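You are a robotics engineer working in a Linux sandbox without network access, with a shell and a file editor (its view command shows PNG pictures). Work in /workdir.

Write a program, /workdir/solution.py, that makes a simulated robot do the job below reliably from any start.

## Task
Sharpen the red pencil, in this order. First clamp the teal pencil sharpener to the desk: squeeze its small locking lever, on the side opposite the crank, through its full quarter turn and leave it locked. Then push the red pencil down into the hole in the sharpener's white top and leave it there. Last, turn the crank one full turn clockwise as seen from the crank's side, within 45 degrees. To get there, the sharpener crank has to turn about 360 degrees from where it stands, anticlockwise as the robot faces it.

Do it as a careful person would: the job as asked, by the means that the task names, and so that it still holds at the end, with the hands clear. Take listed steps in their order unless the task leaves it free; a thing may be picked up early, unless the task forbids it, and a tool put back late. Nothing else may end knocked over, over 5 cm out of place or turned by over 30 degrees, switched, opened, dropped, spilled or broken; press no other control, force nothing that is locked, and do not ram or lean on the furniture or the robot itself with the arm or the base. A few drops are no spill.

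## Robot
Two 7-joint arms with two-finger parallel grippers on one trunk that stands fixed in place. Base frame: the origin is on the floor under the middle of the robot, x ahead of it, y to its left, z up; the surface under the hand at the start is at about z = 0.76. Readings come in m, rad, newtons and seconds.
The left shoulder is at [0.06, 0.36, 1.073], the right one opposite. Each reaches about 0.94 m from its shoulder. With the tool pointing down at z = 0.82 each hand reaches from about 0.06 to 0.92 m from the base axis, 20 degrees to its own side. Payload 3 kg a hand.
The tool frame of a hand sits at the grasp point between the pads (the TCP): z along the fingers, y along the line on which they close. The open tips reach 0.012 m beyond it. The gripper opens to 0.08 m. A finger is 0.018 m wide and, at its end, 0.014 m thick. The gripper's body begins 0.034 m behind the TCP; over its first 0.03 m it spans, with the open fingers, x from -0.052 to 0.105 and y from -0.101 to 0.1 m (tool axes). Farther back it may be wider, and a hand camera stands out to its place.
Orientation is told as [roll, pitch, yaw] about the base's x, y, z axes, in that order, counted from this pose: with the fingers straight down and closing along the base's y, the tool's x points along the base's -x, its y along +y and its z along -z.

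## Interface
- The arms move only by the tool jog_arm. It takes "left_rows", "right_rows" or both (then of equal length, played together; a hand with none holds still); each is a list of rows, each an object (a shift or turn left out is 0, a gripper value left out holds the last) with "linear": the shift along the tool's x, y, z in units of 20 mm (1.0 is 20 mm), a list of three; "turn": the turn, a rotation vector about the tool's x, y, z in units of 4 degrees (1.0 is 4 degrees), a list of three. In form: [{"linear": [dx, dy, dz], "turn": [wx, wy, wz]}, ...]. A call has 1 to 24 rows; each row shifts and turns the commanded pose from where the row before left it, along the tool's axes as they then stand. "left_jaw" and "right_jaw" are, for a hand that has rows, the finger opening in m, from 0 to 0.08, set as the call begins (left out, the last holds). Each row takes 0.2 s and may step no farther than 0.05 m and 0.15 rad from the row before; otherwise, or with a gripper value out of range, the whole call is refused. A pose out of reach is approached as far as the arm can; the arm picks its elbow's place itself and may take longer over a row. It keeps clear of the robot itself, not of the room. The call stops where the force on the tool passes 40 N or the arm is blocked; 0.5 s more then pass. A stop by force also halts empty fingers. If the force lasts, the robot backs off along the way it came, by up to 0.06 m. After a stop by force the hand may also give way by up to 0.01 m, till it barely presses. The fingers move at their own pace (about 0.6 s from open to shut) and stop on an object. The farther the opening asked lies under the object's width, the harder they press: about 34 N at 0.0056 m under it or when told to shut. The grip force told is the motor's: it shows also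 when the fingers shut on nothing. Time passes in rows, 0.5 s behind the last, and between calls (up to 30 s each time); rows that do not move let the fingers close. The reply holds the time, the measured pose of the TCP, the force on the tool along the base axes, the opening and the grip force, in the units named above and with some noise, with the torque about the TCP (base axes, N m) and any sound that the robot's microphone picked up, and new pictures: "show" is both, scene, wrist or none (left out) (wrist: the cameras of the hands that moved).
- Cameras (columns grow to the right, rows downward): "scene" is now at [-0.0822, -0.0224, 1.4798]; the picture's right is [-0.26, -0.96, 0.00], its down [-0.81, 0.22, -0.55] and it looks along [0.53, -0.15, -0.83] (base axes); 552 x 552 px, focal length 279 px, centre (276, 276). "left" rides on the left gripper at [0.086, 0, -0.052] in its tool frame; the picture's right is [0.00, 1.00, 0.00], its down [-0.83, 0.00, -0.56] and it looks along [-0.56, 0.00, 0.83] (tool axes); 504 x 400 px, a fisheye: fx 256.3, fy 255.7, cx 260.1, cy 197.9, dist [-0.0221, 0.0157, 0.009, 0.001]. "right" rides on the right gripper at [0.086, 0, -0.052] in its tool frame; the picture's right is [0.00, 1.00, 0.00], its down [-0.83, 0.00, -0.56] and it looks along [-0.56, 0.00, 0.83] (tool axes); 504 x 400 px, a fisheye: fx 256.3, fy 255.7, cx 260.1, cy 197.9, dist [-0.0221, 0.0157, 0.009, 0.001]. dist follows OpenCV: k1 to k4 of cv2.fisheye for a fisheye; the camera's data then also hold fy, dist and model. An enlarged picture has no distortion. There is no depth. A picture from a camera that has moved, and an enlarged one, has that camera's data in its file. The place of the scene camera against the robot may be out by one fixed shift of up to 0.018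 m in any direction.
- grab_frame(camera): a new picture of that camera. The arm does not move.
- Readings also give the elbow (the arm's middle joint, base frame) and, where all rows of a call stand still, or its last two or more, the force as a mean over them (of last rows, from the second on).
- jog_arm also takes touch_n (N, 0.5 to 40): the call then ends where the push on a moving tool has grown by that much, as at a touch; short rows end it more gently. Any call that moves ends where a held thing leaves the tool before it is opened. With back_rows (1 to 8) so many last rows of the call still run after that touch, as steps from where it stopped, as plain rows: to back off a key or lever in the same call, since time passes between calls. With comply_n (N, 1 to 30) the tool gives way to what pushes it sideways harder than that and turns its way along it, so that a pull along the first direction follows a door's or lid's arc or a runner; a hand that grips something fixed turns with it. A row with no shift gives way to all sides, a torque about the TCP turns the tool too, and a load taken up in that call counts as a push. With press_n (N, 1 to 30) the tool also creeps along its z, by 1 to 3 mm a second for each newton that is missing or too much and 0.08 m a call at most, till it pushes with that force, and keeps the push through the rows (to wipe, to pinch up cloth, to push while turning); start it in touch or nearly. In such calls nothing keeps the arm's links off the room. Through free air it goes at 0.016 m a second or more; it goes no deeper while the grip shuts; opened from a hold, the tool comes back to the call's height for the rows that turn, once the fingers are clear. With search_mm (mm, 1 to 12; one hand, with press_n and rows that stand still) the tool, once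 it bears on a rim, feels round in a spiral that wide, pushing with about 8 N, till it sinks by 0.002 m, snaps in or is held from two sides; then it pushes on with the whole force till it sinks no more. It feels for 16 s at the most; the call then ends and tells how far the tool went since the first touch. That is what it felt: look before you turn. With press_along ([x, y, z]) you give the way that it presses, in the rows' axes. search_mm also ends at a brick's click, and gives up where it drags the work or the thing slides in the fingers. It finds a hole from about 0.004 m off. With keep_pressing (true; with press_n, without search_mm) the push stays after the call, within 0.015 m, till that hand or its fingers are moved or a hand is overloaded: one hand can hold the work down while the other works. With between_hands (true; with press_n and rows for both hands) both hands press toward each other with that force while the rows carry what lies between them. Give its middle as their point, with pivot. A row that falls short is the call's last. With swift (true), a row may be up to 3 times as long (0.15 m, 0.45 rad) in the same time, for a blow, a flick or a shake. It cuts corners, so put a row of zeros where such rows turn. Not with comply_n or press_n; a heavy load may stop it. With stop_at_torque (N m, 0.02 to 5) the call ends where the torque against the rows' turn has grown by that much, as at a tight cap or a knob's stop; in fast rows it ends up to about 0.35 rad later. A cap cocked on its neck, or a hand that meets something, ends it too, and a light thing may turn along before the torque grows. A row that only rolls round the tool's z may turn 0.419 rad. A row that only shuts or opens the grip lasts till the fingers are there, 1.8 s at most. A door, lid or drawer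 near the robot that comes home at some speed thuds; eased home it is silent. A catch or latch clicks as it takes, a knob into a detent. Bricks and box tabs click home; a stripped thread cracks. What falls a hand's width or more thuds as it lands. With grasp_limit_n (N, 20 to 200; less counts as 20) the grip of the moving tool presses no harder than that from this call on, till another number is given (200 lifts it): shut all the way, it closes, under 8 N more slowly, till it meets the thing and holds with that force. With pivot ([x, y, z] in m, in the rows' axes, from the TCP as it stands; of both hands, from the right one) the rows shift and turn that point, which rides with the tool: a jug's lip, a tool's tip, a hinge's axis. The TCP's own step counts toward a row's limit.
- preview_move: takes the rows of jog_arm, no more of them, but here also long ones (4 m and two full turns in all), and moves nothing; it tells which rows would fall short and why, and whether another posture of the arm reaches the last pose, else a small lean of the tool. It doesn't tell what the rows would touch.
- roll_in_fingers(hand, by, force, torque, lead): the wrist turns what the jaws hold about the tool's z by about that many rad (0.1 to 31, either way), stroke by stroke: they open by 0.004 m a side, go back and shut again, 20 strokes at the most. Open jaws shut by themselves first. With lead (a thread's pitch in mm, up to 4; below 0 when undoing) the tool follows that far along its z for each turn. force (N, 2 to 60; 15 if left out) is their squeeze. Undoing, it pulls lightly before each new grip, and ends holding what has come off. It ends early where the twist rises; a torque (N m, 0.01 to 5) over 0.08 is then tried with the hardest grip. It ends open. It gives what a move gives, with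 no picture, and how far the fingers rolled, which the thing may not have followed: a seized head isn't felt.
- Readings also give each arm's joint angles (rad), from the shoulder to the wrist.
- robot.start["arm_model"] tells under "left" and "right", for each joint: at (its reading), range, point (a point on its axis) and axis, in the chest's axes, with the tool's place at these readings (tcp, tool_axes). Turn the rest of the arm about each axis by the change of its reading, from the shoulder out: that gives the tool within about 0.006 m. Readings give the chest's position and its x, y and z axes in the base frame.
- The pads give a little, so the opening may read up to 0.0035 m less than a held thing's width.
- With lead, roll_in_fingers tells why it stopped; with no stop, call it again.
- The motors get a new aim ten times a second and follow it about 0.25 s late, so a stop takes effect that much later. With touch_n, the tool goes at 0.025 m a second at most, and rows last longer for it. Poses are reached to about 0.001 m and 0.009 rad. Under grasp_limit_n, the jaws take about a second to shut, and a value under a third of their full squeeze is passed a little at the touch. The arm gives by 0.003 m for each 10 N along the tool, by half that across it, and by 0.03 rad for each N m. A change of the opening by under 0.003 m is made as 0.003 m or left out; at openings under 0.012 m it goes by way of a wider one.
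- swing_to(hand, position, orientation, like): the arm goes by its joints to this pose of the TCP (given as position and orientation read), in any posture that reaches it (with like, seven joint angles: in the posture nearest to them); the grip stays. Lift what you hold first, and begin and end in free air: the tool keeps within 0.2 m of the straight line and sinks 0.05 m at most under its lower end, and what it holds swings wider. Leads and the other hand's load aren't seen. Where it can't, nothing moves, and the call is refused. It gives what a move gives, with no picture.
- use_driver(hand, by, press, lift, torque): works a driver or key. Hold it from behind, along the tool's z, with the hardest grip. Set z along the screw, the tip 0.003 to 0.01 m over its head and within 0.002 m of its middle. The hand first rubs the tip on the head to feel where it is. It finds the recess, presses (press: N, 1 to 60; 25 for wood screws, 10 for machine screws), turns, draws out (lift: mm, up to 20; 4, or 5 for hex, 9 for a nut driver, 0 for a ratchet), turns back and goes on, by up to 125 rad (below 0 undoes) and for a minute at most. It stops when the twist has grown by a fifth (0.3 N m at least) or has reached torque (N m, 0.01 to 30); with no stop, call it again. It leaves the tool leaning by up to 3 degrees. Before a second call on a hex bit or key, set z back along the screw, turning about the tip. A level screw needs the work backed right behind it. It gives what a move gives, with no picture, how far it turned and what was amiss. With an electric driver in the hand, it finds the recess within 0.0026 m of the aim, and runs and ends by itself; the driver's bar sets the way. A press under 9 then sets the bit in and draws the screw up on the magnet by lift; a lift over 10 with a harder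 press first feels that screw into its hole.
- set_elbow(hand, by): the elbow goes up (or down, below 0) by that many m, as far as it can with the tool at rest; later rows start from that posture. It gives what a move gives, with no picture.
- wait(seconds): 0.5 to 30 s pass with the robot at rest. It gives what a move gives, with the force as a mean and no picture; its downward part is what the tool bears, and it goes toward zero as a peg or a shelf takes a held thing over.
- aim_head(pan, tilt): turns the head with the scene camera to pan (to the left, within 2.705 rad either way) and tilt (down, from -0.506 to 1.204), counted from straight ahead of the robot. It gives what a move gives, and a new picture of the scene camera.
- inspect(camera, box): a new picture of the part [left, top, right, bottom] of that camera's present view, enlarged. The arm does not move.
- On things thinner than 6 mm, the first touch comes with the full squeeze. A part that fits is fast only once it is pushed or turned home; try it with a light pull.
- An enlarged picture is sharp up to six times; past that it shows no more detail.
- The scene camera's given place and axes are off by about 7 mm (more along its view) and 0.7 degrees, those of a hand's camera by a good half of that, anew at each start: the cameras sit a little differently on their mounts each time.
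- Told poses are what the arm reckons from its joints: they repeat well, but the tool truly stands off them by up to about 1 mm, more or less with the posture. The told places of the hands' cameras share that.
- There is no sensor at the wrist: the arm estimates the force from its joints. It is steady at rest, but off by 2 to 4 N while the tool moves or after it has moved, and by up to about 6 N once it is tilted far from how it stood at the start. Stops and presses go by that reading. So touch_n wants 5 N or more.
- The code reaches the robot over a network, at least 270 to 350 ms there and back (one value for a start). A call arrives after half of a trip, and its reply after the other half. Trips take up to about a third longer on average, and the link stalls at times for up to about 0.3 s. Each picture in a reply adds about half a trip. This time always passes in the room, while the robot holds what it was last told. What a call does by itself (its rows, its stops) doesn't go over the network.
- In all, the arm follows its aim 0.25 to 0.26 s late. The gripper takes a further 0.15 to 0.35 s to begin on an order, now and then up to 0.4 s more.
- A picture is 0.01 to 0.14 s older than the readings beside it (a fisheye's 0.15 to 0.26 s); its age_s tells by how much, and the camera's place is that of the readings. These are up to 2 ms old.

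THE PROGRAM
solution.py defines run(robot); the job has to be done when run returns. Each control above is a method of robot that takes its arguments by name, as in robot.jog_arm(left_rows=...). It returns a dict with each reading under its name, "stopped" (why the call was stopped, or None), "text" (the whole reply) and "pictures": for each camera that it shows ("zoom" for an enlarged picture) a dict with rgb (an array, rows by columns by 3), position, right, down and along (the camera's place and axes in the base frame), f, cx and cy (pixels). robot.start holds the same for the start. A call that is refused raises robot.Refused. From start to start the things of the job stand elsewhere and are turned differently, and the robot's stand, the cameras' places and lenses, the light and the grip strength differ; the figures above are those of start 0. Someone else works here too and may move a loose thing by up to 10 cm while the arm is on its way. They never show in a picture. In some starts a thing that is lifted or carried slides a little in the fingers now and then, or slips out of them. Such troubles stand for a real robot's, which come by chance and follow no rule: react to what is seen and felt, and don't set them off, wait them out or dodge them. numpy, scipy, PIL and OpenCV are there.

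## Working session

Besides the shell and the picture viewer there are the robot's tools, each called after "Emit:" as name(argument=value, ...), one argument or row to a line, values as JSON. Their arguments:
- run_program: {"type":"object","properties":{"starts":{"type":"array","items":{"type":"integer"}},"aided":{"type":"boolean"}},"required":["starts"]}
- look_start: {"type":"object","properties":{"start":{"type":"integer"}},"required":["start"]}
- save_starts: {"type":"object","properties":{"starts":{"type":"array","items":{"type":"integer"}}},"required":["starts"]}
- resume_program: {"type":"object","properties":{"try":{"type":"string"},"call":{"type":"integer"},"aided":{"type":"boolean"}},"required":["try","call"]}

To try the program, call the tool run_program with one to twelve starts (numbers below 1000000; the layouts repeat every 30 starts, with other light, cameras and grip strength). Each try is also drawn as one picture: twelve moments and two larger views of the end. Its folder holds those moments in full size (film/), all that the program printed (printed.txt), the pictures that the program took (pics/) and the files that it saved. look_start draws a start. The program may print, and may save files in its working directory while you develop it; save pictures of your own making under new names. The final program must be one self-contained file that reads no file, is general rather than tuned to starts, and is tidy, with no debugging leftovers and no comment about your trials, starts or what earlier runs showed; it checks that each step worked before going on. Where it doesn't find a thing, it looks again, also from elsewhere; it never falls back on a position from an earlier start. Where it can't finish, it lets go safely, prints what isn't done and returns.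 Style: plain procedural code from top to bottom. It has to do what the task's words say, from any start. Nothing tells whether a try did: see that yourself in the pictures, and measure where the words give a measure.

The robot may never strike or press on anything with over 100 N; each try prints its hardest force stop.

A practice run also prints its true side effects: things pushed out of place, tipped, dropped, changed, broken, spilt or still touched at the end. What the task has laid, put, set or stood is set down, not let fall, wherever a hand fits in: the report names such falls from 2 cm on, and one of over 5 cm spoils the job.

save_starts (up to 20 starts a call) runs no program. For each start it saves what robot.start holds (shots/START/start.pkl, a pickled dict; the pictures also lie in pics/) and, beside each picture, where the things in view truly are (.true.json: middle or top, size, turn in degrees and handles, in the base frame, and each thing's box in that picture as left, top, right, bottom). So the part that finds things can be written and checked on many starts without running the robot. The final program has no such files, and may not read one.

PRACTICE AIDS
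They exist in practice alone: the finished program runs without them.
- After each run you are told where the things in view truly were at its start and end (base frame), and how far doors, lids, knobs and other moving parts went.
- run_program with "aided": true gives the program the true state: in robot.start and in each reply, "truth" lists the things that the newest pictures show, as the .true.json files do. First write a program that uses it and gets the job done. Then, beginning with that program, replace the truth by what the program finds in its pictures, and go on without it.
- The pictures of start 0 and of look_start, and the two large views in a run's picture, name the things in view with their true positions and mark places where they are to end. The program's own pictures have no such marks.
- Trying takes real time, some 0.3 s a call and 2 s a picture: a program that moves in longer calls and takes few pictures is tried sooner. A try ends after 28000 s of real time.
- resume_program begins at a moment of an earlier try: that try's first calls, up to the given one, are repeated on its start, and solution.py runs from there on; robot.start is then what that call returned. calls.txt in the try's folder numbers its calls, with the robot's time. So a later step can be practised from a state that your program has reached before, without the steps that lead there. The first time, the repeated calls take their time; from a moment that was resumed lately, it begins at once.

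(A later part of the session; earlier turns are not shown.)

Emit:
run_program(
  starts=[270,300,324,301,308,313,314,317,321,326,327,329],
)

```text
start 270: the program ran to its end; ended at 630 s after 260 calls; force stops 1, the hardest at 40 N; side effects: none; picture: runs/040_start270/film.png
truly, at the start (base frame, m): suction lever middle [0.575, -0.057, 0.803], turned to 0.0 degrees (shut 0.0, open 90.0); coloured pencil middle [0.407, 0.075, 0.763], turned -155.0 degrees; sharpener hole top [0.617, -0.072, 0.845], turned 71.0 degrees; sharpener crank middle [0.666, -0.089, 0.851], turned to 0.0 degrees (shut 0.0, open 360.0); desk lamp middle [0.865, 0.025, 0.988], turned -20.0 degrees; music box lid middle [0.699, -0.6, 0.85], turned to -0.0 degrees (shut 0.0, open 100.0); notepad middle [0.56, -0.49, 0.764], turned -88.0 degrees; reading record card middle [0.56, -0.345, 0.76], turned -90.0 degrees; scribbled card middle [0.6, 0.26, 0.76], its own corners [[0.544, 0.309, 0.76], [0.583, 0.188, 0.76], [0.656, 0.211, 0.76], [0.617, 0.332, 0.76]], 100% lying open; pencil sharpener middle [0.617, -0.072, 0.82], turned 71.0 degrees; coloured pencil middle [0.45, -0.451, 0.763], turned 90.0 degrees; rubber stamp middle [0.67, -0.27, 0.799], turned -78.0 degrees; winding key middle [0.628, -0.6, 0.796], turned to -0.0 degrees (shut 0.0, open 1440.0); coin middle [0.68, -0.46, 0.761], turned 0.0 degrees; felt board eraser middle [0.555, -0.61, 0.776], turned 8.0 degrees; ink pad middle [0.734, -0.37, 0.767], turned 0.0 degrees
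truly, at the end (base frame, m): suction lever middle [0.534, -0.092, 0.782], turned to 90.0 degrees (shut 0.0, open 90.0); coloured pencil middle [0.584, -0.068, 0.919], turned -139.0 degrees; sharpener hole top [0.579, -0.072, 0.845], turned 89.0 degrees; sharpener crank middle [0.631, -0.076, 0.85], turned to 352.4 degrees (shut 0.0, open 360.0); the mystery of the old mill cover middle [0.462, 0.468, 0.804], turned to -0.0 degrees (shut 0.0, open 178.0); coloured pencil middle [0.45, -0.451, 0.763], turned 90.0 degrees; paperback book middle [0.462, 0.468, 0.799], turned -49.0 degrees; coloured pencil middle [0.38, -0.501, 0.763], turned 90.0 degrees; hattie and the kite cover middle [0.46, 0.466, 0.794], turned to -0.0 degrees (shut 0.0, open 178.0); tied bunch of flowers middle [0.326, 0.658, 0.993], turned 0.0 degrees; paperback book middle [0.46, 0.466, 0.787], turned -49.0 degrees; paperback book middle [0.46, 0.466, 0.778], turned -49.0 degrees; puzzle club cover middle [0.459, 0.465, 0.775], turned to -0.0 degrees (shut 0.0, open 178.0); paperback book middle [0.459, 0.465, 0.772], turned -48.0 degrees; the lilac summer cover middle [0.458, 0.464, 0.769], turned to -0.0 degrees (shut 0.0, open 178.0); paperback book middle [0.457, 0.464, 0.764], turned -49.0 degrees
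truly, parts that move: suction lever turns from 0 (shut) to 90 (open) degrees: 0 at the start, 0 to 90 on the way, 90 at the end; sharpener crank turns from 0 (shut) to 360 (open) degrees: 0 at the start, 0 to 352.5 on the way, 352.4 at the end; music box lid turns from 0 (shut) to 100 (open) degrees: -0 at the start, -0 to -0 on the way, -0 at the end; winding key turns from 0 (shut) to 1440 (open) degrees: -0 at the start, -0 to -0 on the way, -0 at the end; the mystery of the old mill cover turns from 0 (shut) to 178 (open) degrees: -0 at the start, -0 to -0 on the way, -0 at the end; hattie and the kite cover turns from 0 (shut) to 178 (open) degrees: -0 at the start, -0 to -0 on the way, -0 at the end; puzzle club cover turns from 0 (shut) to 178 (open) degrees: -0 at the start, -0 to -0 on the way, -0 at the end; the lilac summer cover turns from 0 (shut) to 178 (open) degrees: -0 at the start, -0 to -0 on the way, -0 at the end
Setback: the fingers did not come to bear on the sharpener's top
Done: the sharpener is clamped, the pencil is in and the crank has made its turn.

start 300: the program ran to its end; ended at 613 s after 253 calls; force stops 0; side effects: none; picture: runs/040_start300/film.png
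truly, at the start (base frame, m): suction lever middle [0.575, -0.057, 0.803], turned to 0.0 degrees (shut 0.0, open 90.0); coloured pencil middle [0.407, 0.075, 0.763], turned -155.0 degrees; sharpener hole top [0.617, -0.072, 0.845], turned 71.0 degrees; sharpener crank middle [0.666, -0.089, 0.851], turned to 0.0 degrees (shut 0.0, open 360.0); pencil sharpener middle [0.617, -0.072, 0.82], turned 71.0 degrees; desk lamp middle [0.865, 0.025, 0.988], turned -20.0 degrees; reading record card middle [0.56, -0.345, 0.76], turned -90.0 degrees; rubber stamp middle [0.67, -0.27, 0.799], turned -78.0 degrees; scribbled card middle [0.6, 0.26, 0.76], its own corners [[0.544, 0.309, 0.76], [0.583, 0.188, 0.76], [0.656, 0.211, 0.76], [0.617, 0.332, 0.76]], 100% lying open; shavings tray middle [0.613, -0.082, 0.789], turned 71.0 degrees; dial middle [0.74, -0.16, 0.808], turned to 0.0 degrees (shut 0.0, open 355.0); coloured pencil middle [0.45, -0.451, 0.763], turned 90.0 degrees; reading timer middle [0.74, -0.16, 0.777], turned -90.0 degrees; notepad middle [0.56, -0.49, 0.764], turned -88.0 degrees; ink pad middle [0.734, -0.37, 0.767], turned 0.0 degrees; coloured pencil middle [0.38, -0.501, 0.763], turned 90.0 degrees
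truly, at the end (base frame, m): suction lever middle [0.533, -0.092, 0.782], turned to 90.0 degrees (shut 0.0, open 90.0); coloured pencil middle [0.58, -0.073, 0.919], turned -155.0 degrees; sharpener hole top [0.579, -0.073, 0.845], turned 88.0 degrees; sharpener crank middle [0.631, -0.078, 0.85], turned to 353.0 degrees (shut 0.0, open 360.0); the mystery of the old mill cover middle [0.462, 0.468, 0.804], turned to -0.0 degrees (shut 0.0, open 178.0); coloured pencil middle [0.45, -0.451, 0.763], turned 90.0 degrees; paperback book middle [0.462, 0.468, 0.799], turned -49.0 degrees; coloured pencil middle [0.38, -0.501, 0.763], turned 90.0 degrees; hattie and the kite cover middle [0.46, 0.466, 0.794], turned to -0.0 degrees (shut 0.0, open 178.0); tied bunch of flowers middle [0.326, 0.658, 0.993], turned 0.0 degrees; paperback book middle [0.46, 0.466, 0.787], turned -49.0 degrees; paperback book middle [0.46, 0.466, 0.778], turned -49.0 degrees; puzzle club cover middle [0.459, 0.465, 0.775], turned to -0.0 degrees (shut 0.0, open 178.0); paperback book middle [0.459, 0.465, 0.772], turned -48.0 degrees; the lilac summer cover middle [0.458, 0.464, 0.769], turned to -0.0 degrees (shut 0.0, open 178.0); paperback book middle [0.457, 0.464, 0.764], turned -49.0 degrees
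truly, parts that move: suction lever turns from 0 (shut) to 90 (open) degrees: 0 at the start, 0 to 90 on the way, 90 at the end; sharpener crank turns from 0 (shut) to 360 (open) degrees: 0 at the start, -1.2 to 353.1 on the way, 353 at the end; dial turns from 0 (shut) to 355 (open) degrees: 0 at the start, 0 to 0 on the way, 0 at the end; the mystery of the old mill cover turns from 0 (shut) to 178 (open) degrees: -0 at the start, -0 to -0 on the way, -0 at the end; hattie and the kite cover turns from 0 (shut) to 178 (open) degrees: -0 at the start, -0 to -0 on the way, -0 at the end; puzzle club cover turns from 0 (shut) to 178 (open) degrees: -0 at the start, -0 to -0 on the way, -0 at the end; the lilac summer cover turns from 0 (shut) to 178 (open) degrees: -0 at the start, -0 to -0 on the way, -0 at the end; winding key turns from 0 (shut) to 1440 (open) degrees: -0 at the start, -0 to -0 on the way, -0 at the end
Setback: the sharpener is no longer where it was
Done: the sharpener is clamped, the pencil is in and the crank has made its turn.

start 324: the program ran to its end; ended at 459 s after 209 calls; force stops 0; side effects: none; picture: runs/040_start324/film.png
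truly, at the start (base frame, m): suction lever middle [0.656, -0.038, 0.803], turned to 0.0 degrees (shut 0.0, open 90.0); coloured pencil middle [0.374, -0.084, 0.763], turned -101.0 degrees; sharpener hole top [0.636, 0.002, 0.845], turned -154.0 degrees; sharpener crank middle [0.613, 0.049, 0.851], turned to 0.0 degrees (shut 0.0, open 360.0); the mystery of the old mill cover middle [0.462, 0.368, 0.804], turned to -0.0 degrees (shut 0.0, open 178.0); paperback book middle [0.462, 0.368, 0.799], turned -49.0 degrees; hattie and the kite cover middle [0.46, 0.366, 0.794], turned to -0.0 degrees (shut 0.0, open 178.0); paperback book middle [0.46, 0.366, 0.787], turned -49.0 degrees; scribbled card middle [0.6, 0.16, 0.76], its own corners [[0.544, 0.209, 0.76], [0.583, 0.088, 0.76], [0.656, 0.111, 0.76], [0.617, 0.232, 0.76]], 100% lying open; paperback book middle [0.46, 0.366, 0.778], turned -49.0 degrees; puzzle club cover middle [0.459, 0.365, 0.775], turned to -0.0 degrees (shut 0.0, open 178.0); paperback book middle [0.459, 0.365, 0.772], turned -48.0 degrees; the lilac summer cover middle [0.458, 0.364, 0.769], turned to -0.0 degrees (shut 0.0, open 178.0); paperback book middle [0.457, 0.364, 0.764], turned -49.0 degrees; pencil sharpener middle [0.636, 0.002, 0.82], turned -154.0 degrees; tied bunch of flowers middle [0.326, 0.558, 0.993], turned 0.0 degrees
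truly, at the end (base frame, m): suction lever middle [0.675, -0.028, 0.782], turned to 90.0 degrees (shut 0.0, open 90.0); coloured pencil middle [0.631, 0.001, 0.919], turned 17.0 degrees; sharpener hole top [0.636, 0.002, 0.845], turned -153.0 degrees; sharpener crank middle [0.616, 0.05, 0.85], turned to 351.0 degrees (shut 0.0, open 360.0); tied bunch of flowers middle [0.326, 0.558, 0.993], turned 0.0 degrees; the mystery of the old mill cover middle [0.462, 0.368, 0.804], turned to -0.0 degrees (shut 0.0, open 178.0); paperback book middle [0.462, 0.368, 0.799], turned -49.0 degrees; hattie and the kite cover middle [0.46, 0.366, 0.794], turned to -0.0 degrees (shut 0.0, open 178.0); paperback book middle [0.46, 0.366, 0.787], turned -49.0 degrees; paperback book middle [0.46, 0.366, 0.778], turned -49.0 degrees; puzzle club cover middle [0.459, 0.365, 0.775], turned to -0.0 degrees (shut 0.0, open 178.0); paperback book middle [0.459, 0.365, 0.772], turned -48.0 degrees; the lilac summer cover middle [0.458, 0.364, 0.769], turned to -0.0 degrees (shut 0.0, open 178.0); paperback book middle [0.457, 0.364, 0.764], turned -49.0 degrees; coloured pencil middle [0.45, -0.551, 0.763], turned 90.0 degrees; coloured pencil middle [0.38, -0.601, 0.763], turned 90.0 degrees
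truly, parts that move: suction lever turns from 0 (shut) to 90 (open) degrees: 0 at the start, 0 to 90 on the way, 90 at the end; sharpener crank turns from 0 (shut) to 360 (open) degrees: 0 at the start, -0.3 to 351.2 on the way, 351 at the end; the mystery of the old mill cover turns from 0 (shut) to 178 (open) degrees: -0 at the start, -0 to -0 on the way, -0 at the end; hattie and the kite cover turns from 0 (shut) to 178 (open) degrees: -0 at the start, -0 to -0 on the way, -0 at the end; puzzle club cover turns from 0 (shut) to 178 (open) degrees: -0 at the start, -0 to -0 on the way, -0 at the end; the lilac summer cover turns from 0 (shut) to 178 (open) degrees: -0 at the start, -0 to -0 on the way, -0 at the end; dial turns from 0 (shut) to 355 (open) degrees: 0 at the start, 0 to 0 on the way, 0 at the end; the secret orchard cover turns from 0 (shut) to 178 (open) degrees: -0 at the start, -0 to -0 on the way, -0 at the end
Done: the sharpener is clamped, the pencil is in and the crank has made its turn.

start 301: the program ran to its end; ended at 552 s after 231 calls; force stops 0; side effects: none; picture: runs/040_start301/film.png
truly, at the start (base frame, m): suction lever middle [0.68, -0.117, 0.803], turned to 0.0 degrees (shut 0.0, open 90.0); coloured pencil middle [0.415, -0.289, 0.763], turned -111.0 degrees; sharpener hole top [0.636, -0.126, 0.845], turned -79.0 degrees; sharpener crank middle [0.585, -0.136, 0.851], turned to 0.0 degrees (shut 0.0, open 360.0); desk lamp middle [0.865, 0.025, 0.988], turned -20.0 degrees; rubber stamp middle [0.67, -0.27, 0.799], turned -78.0 degrees; reading record card middle [0.56, -0.345, 0.76], turned -90.0 degrees; music box lid middle [0.699, -0.6, 0.85], turned to -0.0 degrees (shut 0.0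, open 100.0); pencil sharpener middle [0.636, -0.126, 0.82], turned -79.0 degrees; notepad middle [0.56, -0.49, 0.764], turned -88.0 degrees; coin middle [0.68, -0.46, 0.761], turned 0.0 degrees; ink pad middle [0.734, -0.37, 0.767], turned 0.0 degrees; coloured pencil middle [0.45, -0.451, 0.763], turned 90.0 degrees; scribbled card middle [0.6, 0.26, 0.76], its own corners [[0.544, 0.309, 0.76], [0.583, 0.188, 0.76], [0.656, 0.211, 0.76], [0.617, 0.332, 0.76]], 100% lying open; winding key middle [0.628, -0.6, 0.796], turned to -0.0 degrees (shut 0.0, open 1440.0); shavings tray middle [0.634, -0.115, 0.789], turned -79.0 degrees
truly, at the end (base frame, m): suction lever middle [0.642, -0.059, 0.782], turned to 90.0 degrees (shut 0.0, open 90.0); coloured pencil middle [0.613, -0.098, 0.919], turned 53.0 degrees; sharpener hole top [0.613, -0.099, 0.845], turned -61.0 degrees; sharpener crank middle [0.565, -0.121, 0.85], turned to 349.4 degrees (shut 0.0, open 360.0); the mystery of the old mill cover middle [0.462, 0.468, 0.804], turned to -0.0 degrees (shut 0.0, open 178.0); coloured pencil middle [0.45, -0.451, 0.763], turned 90.0 degrees; coloured pencil middle [0.38, -0.501, 0.763], turned 90.0 degrees; paperback book middle [0.462, 0.468, 0.799], turned -49.0 degrees; hattie and the kite cover middle [0.46, 0.466, 0.794], turned to -0.0 degrees (shut 0.0, open 178.0); tied bunch of flowers middle [0.326, 0.658, 0.993], turned 0.0 degrees; paperback book middle [0.46, 0.466, 0.787], turned -49.0 degrees; paperback book middle [0.46, 0.466, 0.778], turned -49.0 degrees; puzzle club cover middle [0.459, 0.465, 0.775], turned to -0.0 degrees (shut 0.0, open 178.0); paperback book middle [0.459, 0.465, 0.772], turned -48.0 degrees; the lilac summer cover middle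 [0.458, 0.464, 0.769], turned to -0.0 degrees (shut 0.0, open 178.0); paperback book middle [0.457, 0.464, 0.764], turned -49.0 degrees
truly, parts that move: suction lever turns from 0 (shut) to 90 (open) degrees: 0 at the start, 0 to 90 on the way, 90 at the end; sharpener crank turns from 0 (shut) to 360 (open) degrees: 0 at the start, 0 to 349.6 on the way, 349.4 at the end; music box lid turns from 0 (shut) to 100 (open) degrees: -0 at the start, -0 to -0 on the way, -0 at the end; winding key turns from 0 (shut) to 1440 (open) degrees: -0 at the start, -0 to -0 on the way, -0 at the end; the mystery of the old mill cover turns from 0 (shut) to 178 (open) degrees: -0 at the start, -0 to -0 on the way, -0 at the end; hattie and the kite cover turns from 0 (shut) to 178 (open) degrees: -0 at the start, -0 to -0 on the way, -0 at the end; puzzle club cover turns from 0 (shut) to 178 (open) degrees: -0 at the start, -0 to -0 on the way, -0 at the end; the lilac summer cover turns from 0 (shut) to 178 (open) degrees: -0 at the start, -0 to -0 on the way, -0 at the end
Done: the sharpener is clamped, the pencil is in and the crank has made its turn.

start 308: the program ran to its end; ended at 578 s after 241 calls; force stops 0; side effects: none; picture: runs/040_start308/film.png
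truly, at the start (base frame, m): suction lever middle [0.616, 0.003, 0.803], turned to 0.0 degrees (shut 0.0, open 90.0); coloured pencil middle [0.381, -0.026, 0.763], turned -28.0 degrees; sharpener hole top [0.623, -0.041, 0.845], turned 9.0 degrees; sharpener crank middle [0.631, -0.092, 0.851], turned to 0.0 degrees (shut 0.0, open 360.0); pencil sharpener middle [0.623, -0.041, 0.82], turned 9.0 degrees; shavings tray middle [0.612, -0.043, 0.789], turned 9.0 degrees; scribbled card middle [0.6, 0.31, 0.76], its own corners [[0.544, 0.359, 0.76], [0.583, 0.238, 0.76], [0.656, 0.261, 0.76], [0.617, 0.382, 0.76]], 100% lying open; desk lamp middle [0.865, 0.075, 0.988], turned -20.0 degrees; reading record card middle [0.56, -0.295, 0.76], turned -90.0 degrees; dial middle [0.74, -0.11, 0.808], turned to 0.0 degrees (shut 0.0, open 355.0); rubber stamp middle [0.67, -0.22, 0.799], turned -78.0 degrees; notepad middle [0.56, -0.44, 0.764], turned -88.0 degrees; music box lid middle [0.699, -0.55, 0.85], turned to -0.0 degrees (shut 0.0, open 100.0); coloured pencil middle [0.45, -0.401, 0.763], turned 90.0 degrees; reading timer middle [0.74, -0.11, 0.777], turned -90.0 degrees; coin middle [0.68, -0.41, 0.761], turned 0.0 degrees
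truly, at the end (base frame, m): suction lever middle [0.587, 0.034, 0.782], turned to 90.0 degrees (shut 0.0, open 90.0); coloured pencil middle [0.595, -0.015, 0.919], turned 98.0 degrees; sharpener hole top [0.596, -0.015, 0.845], turned -15.0 degrees; sharpener crank middle [0.578, -0.064, 0.85], turned to 349.3 degrees (shut 0.0, open 360.0); coloured pencil middle [0.38, -0.451, 0.763], turned 90.0 degrees; coloured pencil middle [0.45, -0.401, 0.763], turned 90.0 degrees; the mystery of the old mill cover middle [0.462, 0.518, 0.804], turned to -0.0 degrees (shut 0.0, open 178.0); paperback book middle [0.462, 0.518, 0.799], turned -49.0 degrees; hattie and the kite cover middle [0.46, 0.516, 0.794], turned to -0.0 degrees (shut 0.0, open 178.0); notepad middle [0.56, -0.44, 0.764], turned -88.0 degrees; paperback book middle [0.46, 0.516, 0.787], turned -49.0 degrees; paperback book middle [0.46, 0.516, 0.778], turned -49.0 degrees; puzzle club cover middle [0.459, 0.515, 0.775], turned to -0.0 degrees (shut 0.0, open 178.0); felt board eraser middle [0.555, -0.56, 0.776], turned 8.0 degrees; paperback book middle [0.459, 0.515, 0.772], turned -48.0 degrees; the lilac summer cover middle [0.458, 0.514, 0.769], turned to -0.0 degrees (shut 0.0, open 178.0)
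truly, parts that move: suction lever turns from 0 (shut) to 90 (open) degrees: 0 at the start, 0 to 90 on the way, 90 at the end; sharpener crank turns from 0 (shut) to 360 (open) degrees: 0 at the start, -3.5 to 349.5 on the way, 349.3 at the end; dial turns from 0 (shut) to 355 (open) degrees: 0 at the start, 0 to 0 on the way, 0 at the end; music box lid turns from 0 (shut) to 100 (open) degrees: -0 at the start, -0 to -0 on the way, -0 at the end; the mystery of the old mill cover turns from 0 (shut) to 178 (open) degrees: -0 at the start, -0 to -0 on the way, -0 at the end; hattie and the kite cover turns from 0 (shut) to 178 (open) degrees: -0 at the start, -0 to -0 on the way, -0 at the end; puzzle club cover turns from 0 (shut) to 178 (open) degrees: -0 at the start, -0 to -0 on the way, -0 at the end; the lilac summer cover turns from 0 (shut) to 178 (open) degrees: -0 at the start, -0 to -0 on the way, -0 at the end
Done: the sharpener is clamped, the pencil is in and the crank has made its turn.

start 313: the program ran to its end; ended at 540 s after 233 calls; force stops 0; side effects: none; picture: runs/040_start313/film.png
truly, at the start (base frame, m): suction lever middle [0.648, -0.025, 0.803], turned to 0.0 degrees (shut 0.0, open 90.0); coloured pencil middle [0.426, -0.163, 0.763], turned 82.0 degrees; sharpener hole top [0.603, -0.021, 0.845], turned -95.0 degrees; sharpener crank middle [0.551, -0.016, 0.851], turned to 0.0 degrees (shut 0.0, open 360.0); rubber stamp middle [0.67, -0.32, 0.799], turned -78.0 degrees; dial middle [0.74, -0.21, 0.808], turned to 0.0 degrees (shut 0.0, open 355.0); reading record card middle [0.56, -0.395, 0.76], turned -90.0 degrees; reading timer middle [0.74, -0.21, 0.777], turned -90.0 degrees; scribbled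 card middle [0.6, 0.21, 0.76], its own corners [[0.544, 0.259, 0.76], [0.583, 0.138, 0.76], [0.656, 0.161, 0.76], [0.617, 0.282, 0.76]], 100% lying open; the mystery of the old mill cover middle [0.462, 0.418, 0.804], turned to -0.0 degrees (shut 0.0, open 178.0); ink pad middle [0.734, -0.42, 0.767], turned 0.0 degrees; paperback book middle [0.462, 0.418, 0.799], turned -49.0 degrees; pencil sharpener middle [0.603, -0.021, 0.82], turned -95.0 degrees; hattie and the kite cover middle [0.46, 0.416, 0.794], turned to -0.0 degrees (shut 0.0, open 178.0); paperback book middle [0.46, 0.416, 0.787], turned -49.0 degrees; paperback book middle [0.46, 0.416, 0.778], turned -49.0 degrees
truly, at the end (base frame, m): suction lever middle [0.596, 0.018, 0.782], turned to 90.0 degrees (shut 0.0, open 90.0); coloured pencil middle [0.561, -0.018, 0.919], turned 46.0 degrees; sharpener hole top [0.561, -0.018, 0.845], turned -70.0 degrees; sharpener crank middle [0.511, -0.032, 0.85], turned to 349.8 degrees (shut 0.0, open 360.0); tied bunch of flowers middle [0.326, 0.608, 0.993], turned 0.0 degrees; the mystery of the old mill cover middle [0.462, 0.418, 0.804], turned to -0.0 degrees (shut 0.0, open 178.0); paperback book middle [0.462, 0.418, 0.799], turned -49.0 degrees; hattie and the kite cover middle [0.46, 0.416, 0.794], turned to -0.0 degrees (shut 0.0, open 178.0); paperback book middle [0.46, 0.416, 0.787], turned -49.0 degrees; paperback book middle [0.46, 0.416, 0.778], turned -49.0 degrees; puzzle club cover middle [0.459, 0.415, 0.775], turned to -0.0 degrees (shut 0.0, open 178.0); paperback book middle [0.459, 0.415, 0.772], turned -48.0 degrees; the lilac summer cover middle [0.458, 0.414, 0.769], turned to -0.0 degrees (shut 0.0, open 178.0); coloured pencil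 middle [0.45, -0.501, 0.763], turned 90.0 degrees; paperback book middle [0.457, 0.414, 0.764], turned -49.0 degrees; coloured pencil middle [0.38, -0.551, 0.763], turned 90.0 degrees
truly, parts that move: suction lever turns from 0 (shut) to 90 (open) degrees: 0 at the start, 0 to 90 on the way, 90 at the end; sharpener crank turns from 0 (shut) to 360 (open) degrees: 0 at the start, -0.6 to 350 on the way, 349.8 at the end; dial turns from 0 (shut) to 355 (open) degrees: 0 at the start, 0 to 0 on the way, 0 at the end; the mystery of the old mill cover turns from 0 (shut) to 178 (open) degrees: -0 at the start, -0 to -0 on the way, -0 at the end; hattie and the kite cover turns from 0 (shut) to 178 (open) degrees: -0 at the start, -0 to -0 on the way, -0 at the end; puzzle club cover turns from 0 (shut) to 178 (open) degrees: -0 at the start, -0 to -0 on the way, -0 at the end; the lilac summer cover turns from 0 (shut) to 178 (open) degrees: -0 at the start, -0 to -0 on the way, -0 at the end; desk lamp switch slides from 0 (shut) to 2 (open) mm: -0 at the start, -0 to -0 on the way, -0 at the end
Done: the sharpener is clamped, the pencil is in and the crank has made its turn.

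start 314: the program ran to its end; ended at 651 s after 276 calls; force stops 0; side effects: none; picture: runs/040_start314/film.png
truly, at the start (base frame, m): suction lever middle [0.668, 0.003, 0.803], turned to 0.0 degrees (shut 0.0, open 90.0); coloured pencil middle [0.288, -0.11, 0.763], turned -114.0 degrees; sharpener hole top [0.625, 0.016, 0.845], turned -107.0 degrees; sharpener crank middle [0.575, 0.031, 0.851], turned to 0.0 degrees (shut 0.0, open 360.0); dial middle [0.74, -0.16, 0.808], turned to 0.0 degrees (shut 0.0, open 355.0); rubber stamp middle [0.67, -0.27, 0.799], turned -78.0 degrees; reading timer middle [0.74, -0.16, 0.777], turned -90.0 degrees; scribbled card middle [0.6, 0.26, 0.76], its own corners [[0.544, 0.309, 0.76], [0.583, 0.188, 0.76], [0.656, 0.211, 0.76], [0.617, 0.332, 0.76]], 100% lying open; the mystery of the old mill cover middle [0.462, 0.468, 0.804], turned to -0.0 degrees (shut 0.0, open 178.0); pencil sharpener middle [0.625, 0.016, 0.82], turned -107.0 degrees; paperback book middle [0.462, 0.468, 0.799], turned -49.0 degrees; hattie and the kite cover middle [0.46, 0.466, 0.794], turned to -0.0 degrees (shut 0.0, open 178.0); reading record card middle [0.56, -0.345, 0.76], turned -90.0 degrees; ink pad middle [0.734, -0.37, 0.767], turned 0.0 degrees; paperback book middle [0.46, 0.466, 0.787], turned -49.0 degrees; paperback book middle [0.46, 0.466, 0.778], turned -49.0 degrees
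truly, at the end (base frame, m): suction lever middle [0.635, 0.002, 0.782], turned to 90.0 degrees (shut 0.0, open 90.0); coloured pencil middle [0.585, 0.011, 0.919], turned 68.0 degrees; sharpener hole top [0.587, 0.016, 0.845], turned -131.0 degrees; sharpener crank middle [0.55, 0.052, 0.85], turned to 351.0 degrees (shut 0.0, open 360.0); the mystery of the old mill cover middle [0.462, 0.468, 0.804], turned to -0.0 degrees (shut 0.0, open 178.0); coloured pencil middle [0.45, -0.451, 0.763], turned 90.0 degrees; coloured pencil middle [0.38, -0.501, 0.763], turned 90.0 degrees; paperback book middle [0.462, 0.468, 0.799], turned -49.0 degrees; hattie and the kite cover middle [0.46, 0.466, 0.794], turned to -0.0 degrees (shut 0.0, open 178.0); tied bunch of flowers middle [0.326, 0.658, 0.993], turned 0.0 degrees; paperback book middle [0.46, 0.466, 0.787], turned -49.0 degrees; paperback book middle [0.46, 0.466, 0.778], turned -49.0 degrees; puzzle club cover middle [0.459, 0.465, 0.775], turned to -0.0 degrees (shut 0.0, open 178.0); paperback book middle [0.459, 0.465, 0.772], turned -48.0 degrees; the lilac summer cover middle [0.458, 0.464, 0.769], turned to -0.0 degrees (shut 0.0, open 178.0); paperback book middle [0.457, 0.464, 0.764], turned -49.0 degrees
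truly, parts that move: suction lever turns from 0 (shut) to 90 (open) degrees: 0 at the start, 0 to 90 on the way, 90 at the end; sharpener crank turns from 0 (shut) to 360 (open) degrees: 0 at the start, -2.8 to 351.2 on the way, 351 at the end; dial turns from 0 (shut) to 355 (open) degrees: 0 at the start, 0 to 0 on the way, 0 at the end; the mystery of the old mill cover turns from 0 (shut) to 178 (open) degrees: -0 at the start, -0 to -0 on the way, -0 at the end; hattie and the kite cover turns from 0 (shut) to 178 (open) degrees: -0 at the start, -0 to -0 on the way, -0 at the end; puzzle club cover turns from 0 (shut) to 178 (open) degrees: -0 at the start, -0 to -0 on the way, -0 at the end; the lilac summer cover turns from 0 (shut) to 178 (open) degrees: -0 at the start, -0 to -0 on the way, -0 at the end; winding key turns from 0 (shut) to 1440 (open) degrees: -0 at the start, -0 to -0 on the way, -0 at the end
Done: the sharpener is clamped, the pencil is in and the crank has made its turn.

start 317: the program ran to its end; ended at 476 s after 208 calls; force stops 0; side effects: none; picture: runs/040_start317/film.png
truly, at the start (base frame, m): suction lever middle [0.655, 0.057, 0.803], turned to 0.0 degrees (shut 0.0, open 90.0); coloured pencil middle [0.304, 0.076, 0.763], turned -128.0 degrees; sharpener hole top [0.61, 0.052, 0.845], turned -83.0 degrees; sharpener crank middle [0.558, 0.046, 0.851], turned to 0.0 degrees (shut 0.0, open 360.0); dial middle [0.74, -0.16, 0.808], turned to 0.0 degrees (shut 0.0, open 355.0); rubber stamp middle [0.67, -0.27, 0.799], turned -78.0 degrees; reading timer middle [0.74, -0.16, 0.777], turned -90.0 degrees; pencil sharpener middle [0.61, 0.052, 0.82], turned -83.0 degrees; scribbled card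 middle [0.6, 0.26, 0.76], its own corners [[0.544, 0.309, 0.76], [0.583, 0.188, 0.76], [0.656, 0.211, 0.76], [0.617, 0.332, 0.76]], 100% lying open; the mystery of the old mill cover middle [0.462, 0.468, 0.804], turned to -0.0 degrees (shut 0.0, open 178.0); paperback book middle [0.462, 0.468, 0.799], turned -49.0 degrees; hattie and the kite cover middle [0.46, 0.466, 0.794], turned to -0.0 degrees (shut 0.0, open 178.0); paperback book middle [0.46, 0.466, 0.787], turned -49.0 degrees; shavings tray middle [0.609, 0.063, 0.789], turned -83.0 degrees; paperback book middle [0.46, 0.466, 0.778], turned -49.0 degrees; puzzle club cover middle [0.459, 0.465, 0.775], turned to -0.0 degrees (shut 0.0, open 178.0)
truly, at the end (base frame, m): suction lever middle [0.652, 0.078, 0.782], turned to 90.0 degrees (shut 0.0, open 90.0); coloured pencil middle [0.606, 0.056, 0.919], turned -45.0 degrees; sharpener hole top [0.61, 0.052, 0.845], turned -83.0 degrees; sharpener crank middle [0.558, 0.05, 0.85], turned to 349.5 degrees (shut 0.0, open 360.0); the mystery of the old mill cover middle [0.462, 0.468, 0.804], turned to -0.0 degrees (shut 0.0, open 178.0); coloured pencil middle [0.45, -0.451, 0.763], turned 90.0 degrees; paperback book middle [0.462, 0.468, 0.799], turned -49.0 degrees; coloured pencil middle [0.38, -0.501, 0.763], turned 90.0 degrees; hattie and the kite cover middle [0.46, 0.466, 0.794], turned to -0.0 degrees (shut 0.0, open 178.0); tied bunch of flowers middle [0.326, 0.658, 0.993], turned 0.0 degrees; paperback book middle [0.46, 0.466, 0.787], turned -49.0 degrees; paperback book middle [0.46, 0.466, 0.778], turned -49.0 degrees; puzzle club cover middle [0.459, 0.465, 0.775], turned to -0.0 degrees (shut 0.0, open 178.0); paperback book middle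 [0.459, 0.465, 0.772], turned -48.0 degrees; the lilac summer cover middle [0.458, 0.464, 0.769], turned to -0.0 degrees (shut 0.0, open 178.0); paperback book middle [0.457, 0.464, 0.764], turned -49.0 degrees
truly, parts that move: suction lever turns from 0 (shut) to 90 (open) degrees: 0 at the start, 0 to 90 on the way, 90 at the end; sharpener crank turns from 0 (shut) to 360 (open) degrees: 0 at the start, 0 to 349.6 on the way, 349.5 at the end; dial turns from 0 (shut) to 355 (open) degrees: 0 at the start, 0 to 0 on the way, 0 at the end; the mystery of the old mill cover turns from 0 (shut) to 178 (open) degrees: -0 at the start, -0 to -0 on the way, -0 at the end; hattie and the kite cover turns from 0 (shut) to 178 (open) degrees: -0 at the start, -0 to -0 on the way, -0 at the end; puzzle club cover turns from 0 (shut) to 178 (open) degrees: -0 at the start, -0 to -0 on the way, -0 at the end; the lilac summer cover turns from 0 (shut) to 178 (open) degrees: -0 at the start, -0 to -0 on the way, -0 at the end; winding key turns from 0 (shut) to 1440 (open) degrees: -0 at the start, -0 to -0 on the way, -0 at the end
Done: the sharpener is clamped, the pencil is in and the crank has made its turn.

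start 321: the program ran to its end; ended at 474 s after 208 calls; force stops 0; side effects: none; picture: runs/040_start321/film.png
truly, at the start (base frame, m): suction lever middle [0.688, 0.111, 0.803], turned to 0.0 degrees (shut 0.0, open 90.0); coloured pencil middle [0.335, -0.021, 0.763], turned 86.0 degrees; sharpener hole top [0.643, 0.109, 0.845], turned -87.0 degrees; sharpener crank middle [0.591, 0.107, 0.851], turned to 0.0 degrees (shut 0.0, open 360.0); the mystery of the old mill cover middle [0.462, 0.468, 0.804], turned to -0.0 degrees (shut 0.0, open 178.0); paperback book middle [0.462, 0.468, 0.799], turned -49.0 degrees; hattie and the kite cover middle [0.46, 0.466, 0.794], turned to -0.0 degrees (shut 0.0, open 178.0); tied bunch of flowers middle [0.326, 0.658, 0.993], turned 0.0 degrees; paperback book middle [0.46, 0.466, 0.787], turned -49.0 degrees; paperback book middle [0.46, 0.466, 0.778], turned -49.0 degrees; puzzle club cover middle [0.459, 0.465, 0.775], turned to -0.0 degrees (shut 0.0, open 178.0); paperback book middle [0.459, 0.465, 0.772], turned -48.0 degrees; the lilac summer cover middle [0.458, 0.464, 0.769], turned to -0.0 degrees (shut 0.0, open 178.0); paperback book middle [0.457, 0.464, 0.764], turned -49.0 degrees; scribbled card middle [0.6, 0.26, 0.76], its own corners [[0.544, 0.309, 0.76], [0.583, 0.188, 0.76], [0.656, 0.211, 0.76], [0.617, 0.332, 0.76]], 100% lying open; glass vase middle [0.385, 0.67, 0.833], turned 0.0 degrees
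truly, at the end (base frame, m): coloured pencil middle [0.65, 0.11, 0.918], turned -173.0 degrees; sharpener hole top [0.643, 0.109, 0.845], turned -88.0 degrees; sharpener crank middle [0.591, 0.11, 0.85], turned to 352.2 degrees (shut 0.0, open 360.0); the mystery of the old mill cover middle [0.462, 0.468, 0.804], turned to -0.0 degrees (shut 0.0, open 178.0); coloured pencil middle [0.45, -0.451, 0.763], turned 90.0 degrees; paperback book middle [0.462, 0.468, 0.799], turned -49.0 degrees; coloured pencil middle [0.38, -0.501, 0.763], turned 90.0 degrees; hattie and the kite cover middle [0.46, 0.466, 0.794], turned to -0.0 degrees (shut 0.0, open 178.0); tied bunch of flowers middle [0.326, 0.658, 0.993], turned 0.0 degrees; paperback book middle [0.46, 0.466, 0.787], turned -49.0 degrees; paperback book middle [0.46, 0.466, 0.778], turned -49.0 degrees; puzzle club cover middle [0.459, 0.465, 0.775], turned to -0.0 degrees (shut 0.0, open 178.0); paperback book middle [0.459, 0.465, 0.772], turned -48.0 degrees; the lilac summer cover middle [0.458, 0.464, 0.769], turned to -0.0 degrees (shut 0.0, open 178.0); paperback book middle [0.457, 0.464, 0.764], turned -49.0 degrees; notepad middle [0.56, -0.49, 0.764], turned -88.0 degrees
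truly, parts that move: suction lever turns from 0 (shut) to 90 (open) degrees: 0 at the start, 0 to 90 on the way, 90 at the end; sharpener crank turns from 0 (shut) to 360 (open) degrees: 0 at the start, 0 to 352.3 on the way, 352.2 at the end; the mystery of the old mill cover turns from 0 (shut) to 178 (open) degrees: -0 at the start, -0 to -0 on the way, -0 at the end; hattie and the kite cover turns from 0 (shut) to 178 (open) degrees: -0 at the start, -0 to -0 on the way, -0 at the end; puzzle club cover turns from 0 (shut) to 178 (open) degrees: -0 at the start, -0 to -0 on the way, -0 at the end; the lilac summer cover turns from 0 (shut) to 178 (open) degrees: -0 at the start, -0 to -0 on the way, -0 at the end; winding key turns from 0 (shut) to 1440 (open) degrees: -0 at the start, -0 to -0 on the way, -0 at the end; music box lid turns from 0 (shut) to 100 (open) degrees: -0 at the start, -0 to -0 on the way, -0 at the end
Done: the sharpener is clamped, the pencil is in and the crank has made its turn.

start 326: the program ran to its end; ended at 502 s after 206 calls; force stops 0; side effects: none; picture: runs/040_start326/film.png
truly, at the start (base frame, m): suction lever middle [0.604, 0.005, 0.803], turned to 0.0 degrees (shut 0.0, open 90.0); coloured pencil middle [0.326, -0.246, 0.763], turned 73.0 degrees; sharpener hole top [0.634, 0.038, 0.845], turned 138.0 degrees; sharpener crank middle [0.669, 0.077, 0.851], turned to 0.0 degrees (shut 0.0, open 360.0); pencil sharpener middle [0.634, 0.038, 0.82], turned 138.0 degrees; scribbled card middle [0.6, 0.26, 0.76], its own corners [[0.544, 0.309, 0.76], [0.583, 0.188, 0.76], [0.656, 0.211, 0.76], [0.617, 0.332, 0.76]], 100% lying open; rubber stamp middle [0.67, -0.27, 0.799], turned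 -78.0 degrees; shavings tray middle [0.642, 0.031, 0.789], turned 138.0 degrees; dial middle [0.74, -0.16, 0.808], turned to 0.0 degrees (shut 0.0, open 355.0); reading record card middle [0.56, -0.345, 0.76], turned -90.0 degrees; reading timer middle [0.74, -0.16, 0.777], turned -90.0 degrees; the mystery of the old mill cover middle [0.462, 0.468, 0.804], turned to -0.0 degrees (shut 0.0, open 178.0); paperback book middle [0.462, 0.468, 0.799], turned -49.0 degrees; hattie and the kite cover middle [0.46, 0.466, 0.794], turned to -0.0 degrees (shut 0.0, open 178.0); paperback book middle [0.46, 0.466, 0.787], turned -49.0 degrees
truly, at the end (base frame, m): suction lever middle [0.62, -0.01, 0.782], turned to 90.0 degrees (shut 0.0, open 90.0); coloured pencil middle [0.635, 0.038, 0.919], turned -103.0 degrees; sharpener hole top [0.634, 0.038, 0.845], turned 138.0 degrees; sharpener crank middle [0.671, 0.074, 0.85], turned to 353.2 degrees (shut 0.0, open 360.0); the mystery of the old mill cover middle [0.462, 0.468, 0.804], turned to -0.0 degrees (shut 0.0, open 178.0); coloured pencil middle [0.45, -0.451, 0.763], turned 90.0 degrees; coloured pencil middle [0.38, -0.501, 0.763], turned 90.0 degrees; paperback book middle [0.462, 0.468, 0.799], turned -49.0 degrees; hattie and the kite cover middle [0.46, 0.466, 0.794], turned to -0.0 degrees (shut 0.0, open 178.0); tied bunch of flowers middle [0.326, 0.658, 0.993], turned 0.0 degrees; paperback book middle [0.46, 0.466, 0.787], turned -49.0 degrees; paperback book middle [0.46, 0.466, 0.778], turned -49.0 degrees; puzzle club cover middle [0.459, 0.465, 0.775], turned to -0.0 degrees (shut 0.0, open 178.0); paperback book middle [0.459, 0.465, 0.772], turned -48.0 degrees; the lilac summer cover middle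 [0.458, 0.464, 0.769], turned to -0.0 degrees (shut 0.0, open 178.0); paperback book middle [0.457, 0.464, 0.764], turned -49.0 degrees
truly, parts that move: suction lever turns from 0 (shut) to 90 (open) degrees: 0 at the start, 0 to 90 on the way, 90 at the end; sharpener crank turns from 0 (shut) to 360 (open) degrees: 0 at the start, -1.6 to 353.4 on the way, 353.2 at the end; dial turns from 0 (shut) to 355 (open) degrees: 0 at the start, 0 to 0 on the way, 0 at the end; the mystery of the old mill cover turns from 0 (shut) to 178 (open) degrees: -0 at the start, -0 to -0 on the way, -0 at the end; hattie and the kite cover turns from 0 (shut) to 178 (open) degrees: -0 at the start, -0 to -0 on the way, -0 at the end; puzzle club cover turns from 0 (shut) to 178 (open) degrees: -0 at the start, -0 to -0 on the way, -0 at the end; the lilac summer cover turns from 0 (shut) to 178 (open) degrees: -0 at the start, -0 to -0 on the way, -0 at the end; winding key turns from 0 (shut) to 1440 (open) degrees: -0 at the start, -0 to -0 on the way, -0 at the end
Done: the sharpener is clamped, the pencil is in and the crank has made its turn.

start 327: the program ran to its end; ended at 533 s after 232 calls; force stops 0; side effects: none; picture: runs/040_start327/film.png
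truly, at the start (base frame, m): suction lever middle [0.619, 0.02, 0.803], turned to 0.0 degrees (shut 0.0, open 90.0); coloured pencil middle [0.31, -0.078, 0.763], turned 61.0 degrees; sharpener hole top [0.653, -0.009, 0.845], turned 49.0 degrees; sharpener crank middle [0.692, -0.043, 0.851], turned to 0.0 degrees (shut 0.0, open 360.0); pencil sharpener middle [0.653, -0.009, 0.82], turned 49.0 degrees; reading record card middle [0.61, -0.345, 0.76], turned -90.0 degrees; shavings tray middle [0.646, -0.017, 0.789], turned 49.0 degrees; scribbled card middle [0.65, 0.26, 0.76], its own corners [[0.594, 0.309, 0.76], [0.633, 0.188, 0.76], [0.706, 0.211, 0.76], [0.667, 0.332, 0.76]], 100% lying open; coloured pencil middle [0.5, -0.451, 0.763], turned 90.0 degrees; rubber stamp middle [0.72, -0.27, 0.799], turned -78.0 degrees; notepad middle [0.61, -0.49, 0.764], turned -88.0 degrees; coloured pencil middle [0.43, -0.501, 0.763], turned 90.0 degrees; desk lamp middle [0.915, 0.025, 0.988], turned -20.0 degrees; coin middle [0.73, -0.46, 0.761], turned 0.0 degrees; ink pad middle [0.784, -0.37, 0.767], turned 0.0 degrees; dial middle [0.79, -0.16, 0.808], turned to 0.0 degrees (shut 0.0, open 355.0)
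truly, at the end (base frame, m): suction lever middle [0.578, 0.023, 0.782], turned to 90.0 degrees (shut 0.0, open 90.0); coloured pencil middle [0.617, -0.008, 0.919], turned 139.0 degrees; sharpener hole top [0.616, -0.008, 0.845], turned 25.0 degrees; sharpener crank middle [0.638, -0.055, 0.851], turned to 359.7 degrees (shut 0.0, open 360.0); coloured pencil middle [0.43, -0.501, 0.763], turned 90.0 degrees; tied bunch of flowers middle [0.376, 0.658, 0.993], turned 0.0 degrees; coloured pencil middle [0.5, -0.451, 0.763], turned 90.0 degrees; the mystery of the old mill cover middle [0.512, 0.468, 0.804], turned to -0.0 degrees (shut 0.0, open 178.0); paperback book middle [0.512, 0.468, 0.799], turned -49.0 degrees; hattie and the kite cover middle [0.51, 0.466, 0.794], turned to -0.0 degrees (shut 0.0, open 178.0); paperback book middle [0.51, 0.466, 0.787], turned -49.0 degrees; paperback book middle [0.51, 0.466, 0.778], turned -49.0 degrees; puzzle club cover middle [0.509, 0.465, 0.775], turned to -0.0 degrees (shut 0.0, open 178.0); paperback book middle [0.509, 0.465, 0.772], turned -48.0 degrees; the lilac summer cover middle [0.508, 0.464, 0.769], turned to -0.0 degrees (shut 0.0, open 178.0); paperback book middle [0.507, 0.464, 0.764], turned -49.0 degrees
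truly, parts that move: suction lever turns from 0 (shut) to 90 (open) degrees: 0 at the start, 0 to 90 on the way, 90 at the end; sharpener crank turns from 0 (shut) to 360 (open) degrees: 0 at the start, -0.2 to 359.7 on the way, 359.7 at the end; dial turns from 0 (shut) to 355 (open) degrees: 0 at the start, 0 to 0 on the way, 0 at the end; the mystery of the old mill cover turns from 0 (shut) to 178 (open) degrees: -0 at the start, -0 to -0 on the way, -0 at the end; hattie and the kite cover turns from 0 (shut) to 178 (open) degrees: -0 at the start, -0 to -0 on the way, -0 at the end; puzzle club cover turns from 0 (shut) to 178 (open) degrees: -0 at the start, -0 to -0 on the way, -0 at the end; the lilac summer cover turns from 0 (shut) to 178 (open) degrees: -0 at the start, -0 to -0 on the way, -0 at the end; desk lamp switch slides from 0 (shut) to 2 (open) mm: -0 at the start, -0 to -0 on the way, -0 at the end
Done: the sharpener is clamped, the pencil is in and the crank has made its turn.

start 329: the program ran to its end; ended at 611 s after 255 calls; force stops 0; side effects: none; picture: runs/040_start329/film.png
truly, at the start (base frame, m): suction lever middle [0.604, 0.039, 0.803], turned to 0.0 degrees (shut 0.0, open 90.0); coloured pencil middle [0.406, -0.091, 0.763], turned -128.0 degrees; sharpener hole top [0.649, 0.038, 0.845], turned 89.0 degrees; sharpener crank middle [0.701, 0.037, 0.851], turned to 0.0 degrees (shut 0.0, open 360.0); rubber stamp middle [0.67, -0.27, 0.799], turned -78.0 degrees; reading record card middle [0.56, -0.345, 0.76], turned -90.0 degrees; dial middle [0.74, -0.16, 0.808], turned to 0.0 degrees (shut 0.0, open 355.0); reading timer middle [0.74, -0.16, 0.777], turned -90.0 degrees; ink pad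 middle [0.734, -0.37, 0.767], turned 0.0 degrees; pencil sharpener middle [0.649, 0.038, 0.82], turned 89.0 degrees; notepad middle [0.56, -0.49, 0.764], turned -88.0 degrees; coin middle [0.68, -0.46, 0.761], turned 0.0 degrees; coloured pencil middle [0.45, -0.451, 0.763], turned 90.0 degrees; scribbled card middle [0.6, 0.26, 0.76], its own corners [[0.544, 0.309, 0.76], [0.583, 0.188, 0.76], [0.656, 0.211, 0.76], [0.617, 0.332, 0.76]], 100% lying open; ink pad lid middle [0.81, -0.37, 0.772], turned to 180.0 degrees (shut 0.0, open 180.0); coin middle [0.72, -0.485, 0.761], turned 30.0 degrees
truly, at the end (base frame, m): suction lever middle [0.566, 0.018, 0.782], turned to 90.0 degrees (shut 0.0, open 90.0); coloured pencil middle [0.612, 0.038, 0.919], turned -154.0 degrees; sharpener hole top [0.611, 0.038, 0.845], turned 89.0 degrees; sharpener crank middle [0.663, 0.034, 0.85], turned to 353.4 degrees (shut 0.0, open 360.0); the mystery of the old mill cover middle [0.462, 0.468, 0.804], turned to -0.0 degrees (shut 0.0, open 178.0); coloured pencil middle [0.45, -0.451, 0.763], turned 90.0 degrees; paperback book middle [0.462, 0.468, 0.799], turned -49.0 degrees; coloured pencil middle [0.38, -0.501, 0.763], turned 90.0 degrees; hattie and the kite cover middle [0.46, 0.466, 0.794], turned to -0.0 degrees (shut 0.0, open 178.0); tied bunch of flowers middle [0.326, 0.658, 0.993], turned 0.0 degrees; paperback book middle [0.46, 0.466, 0.787], turned -49.0 degrees; paperback book middle [0.46, 0.466, 0.778], turned -49.0 degrees; puzzle club cover middle [0.459, 0.465, 0.775], turned to -0.0 degrees (shut 0.0, open 178.0); paperback book middle [0.459, 0.465, 0.772], turned -48.0 degrees; the lilac summer cover middle [0.458, 0.464, 0.769], turned to -0.0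 degrees (shut 0.0, open 178.0); paperback book middle [0.457, 0.464, 0.764], turned -49.0 degrees
truly, parts that move: suction lever turns from 0 (shut) to 90 (open) degrees: 0 at the start, 0 to 90 on the way, 90 at the end; sharpener crank turns from 0 (shut) to 360 (open) degrees: 0 at the start, -6.1 to 353.5 on the way, 353.4 at the end; dial turns from 0 (shut) to 355 (open) degrees: 0 at the start, 0 to 0 on the way, 0 at the end; ink pad lid turns from 0 (shut) to 180 (open) degrees: 180 at the start, 180 to 180 on the way, 180 at the end; the mystery of the old mill cover turns from 0 (shut) to 178 (open) degrees: -0 at the start, -0 to -0 on the way, -0 at the end; hattie and the kite cover turns from 0 (shut) to 178 (open) degrees: -0 at the start, -0 to -0 on the way, -0 at the end; puzzle club cover turns from 0 (shut) to 178 (open) degrees: -0 at the start, -0 to -0 on the way, -0 at the end; the lilac summer cover turns from 0 (shut) to 178 (open) degrees: -0 at the start, -0 to -0 on the way, -0 at the end
Setback: the pencil is no longer where it was
Done: the sharpener is clamped, the pencil is in and the crank has made its turn.
```

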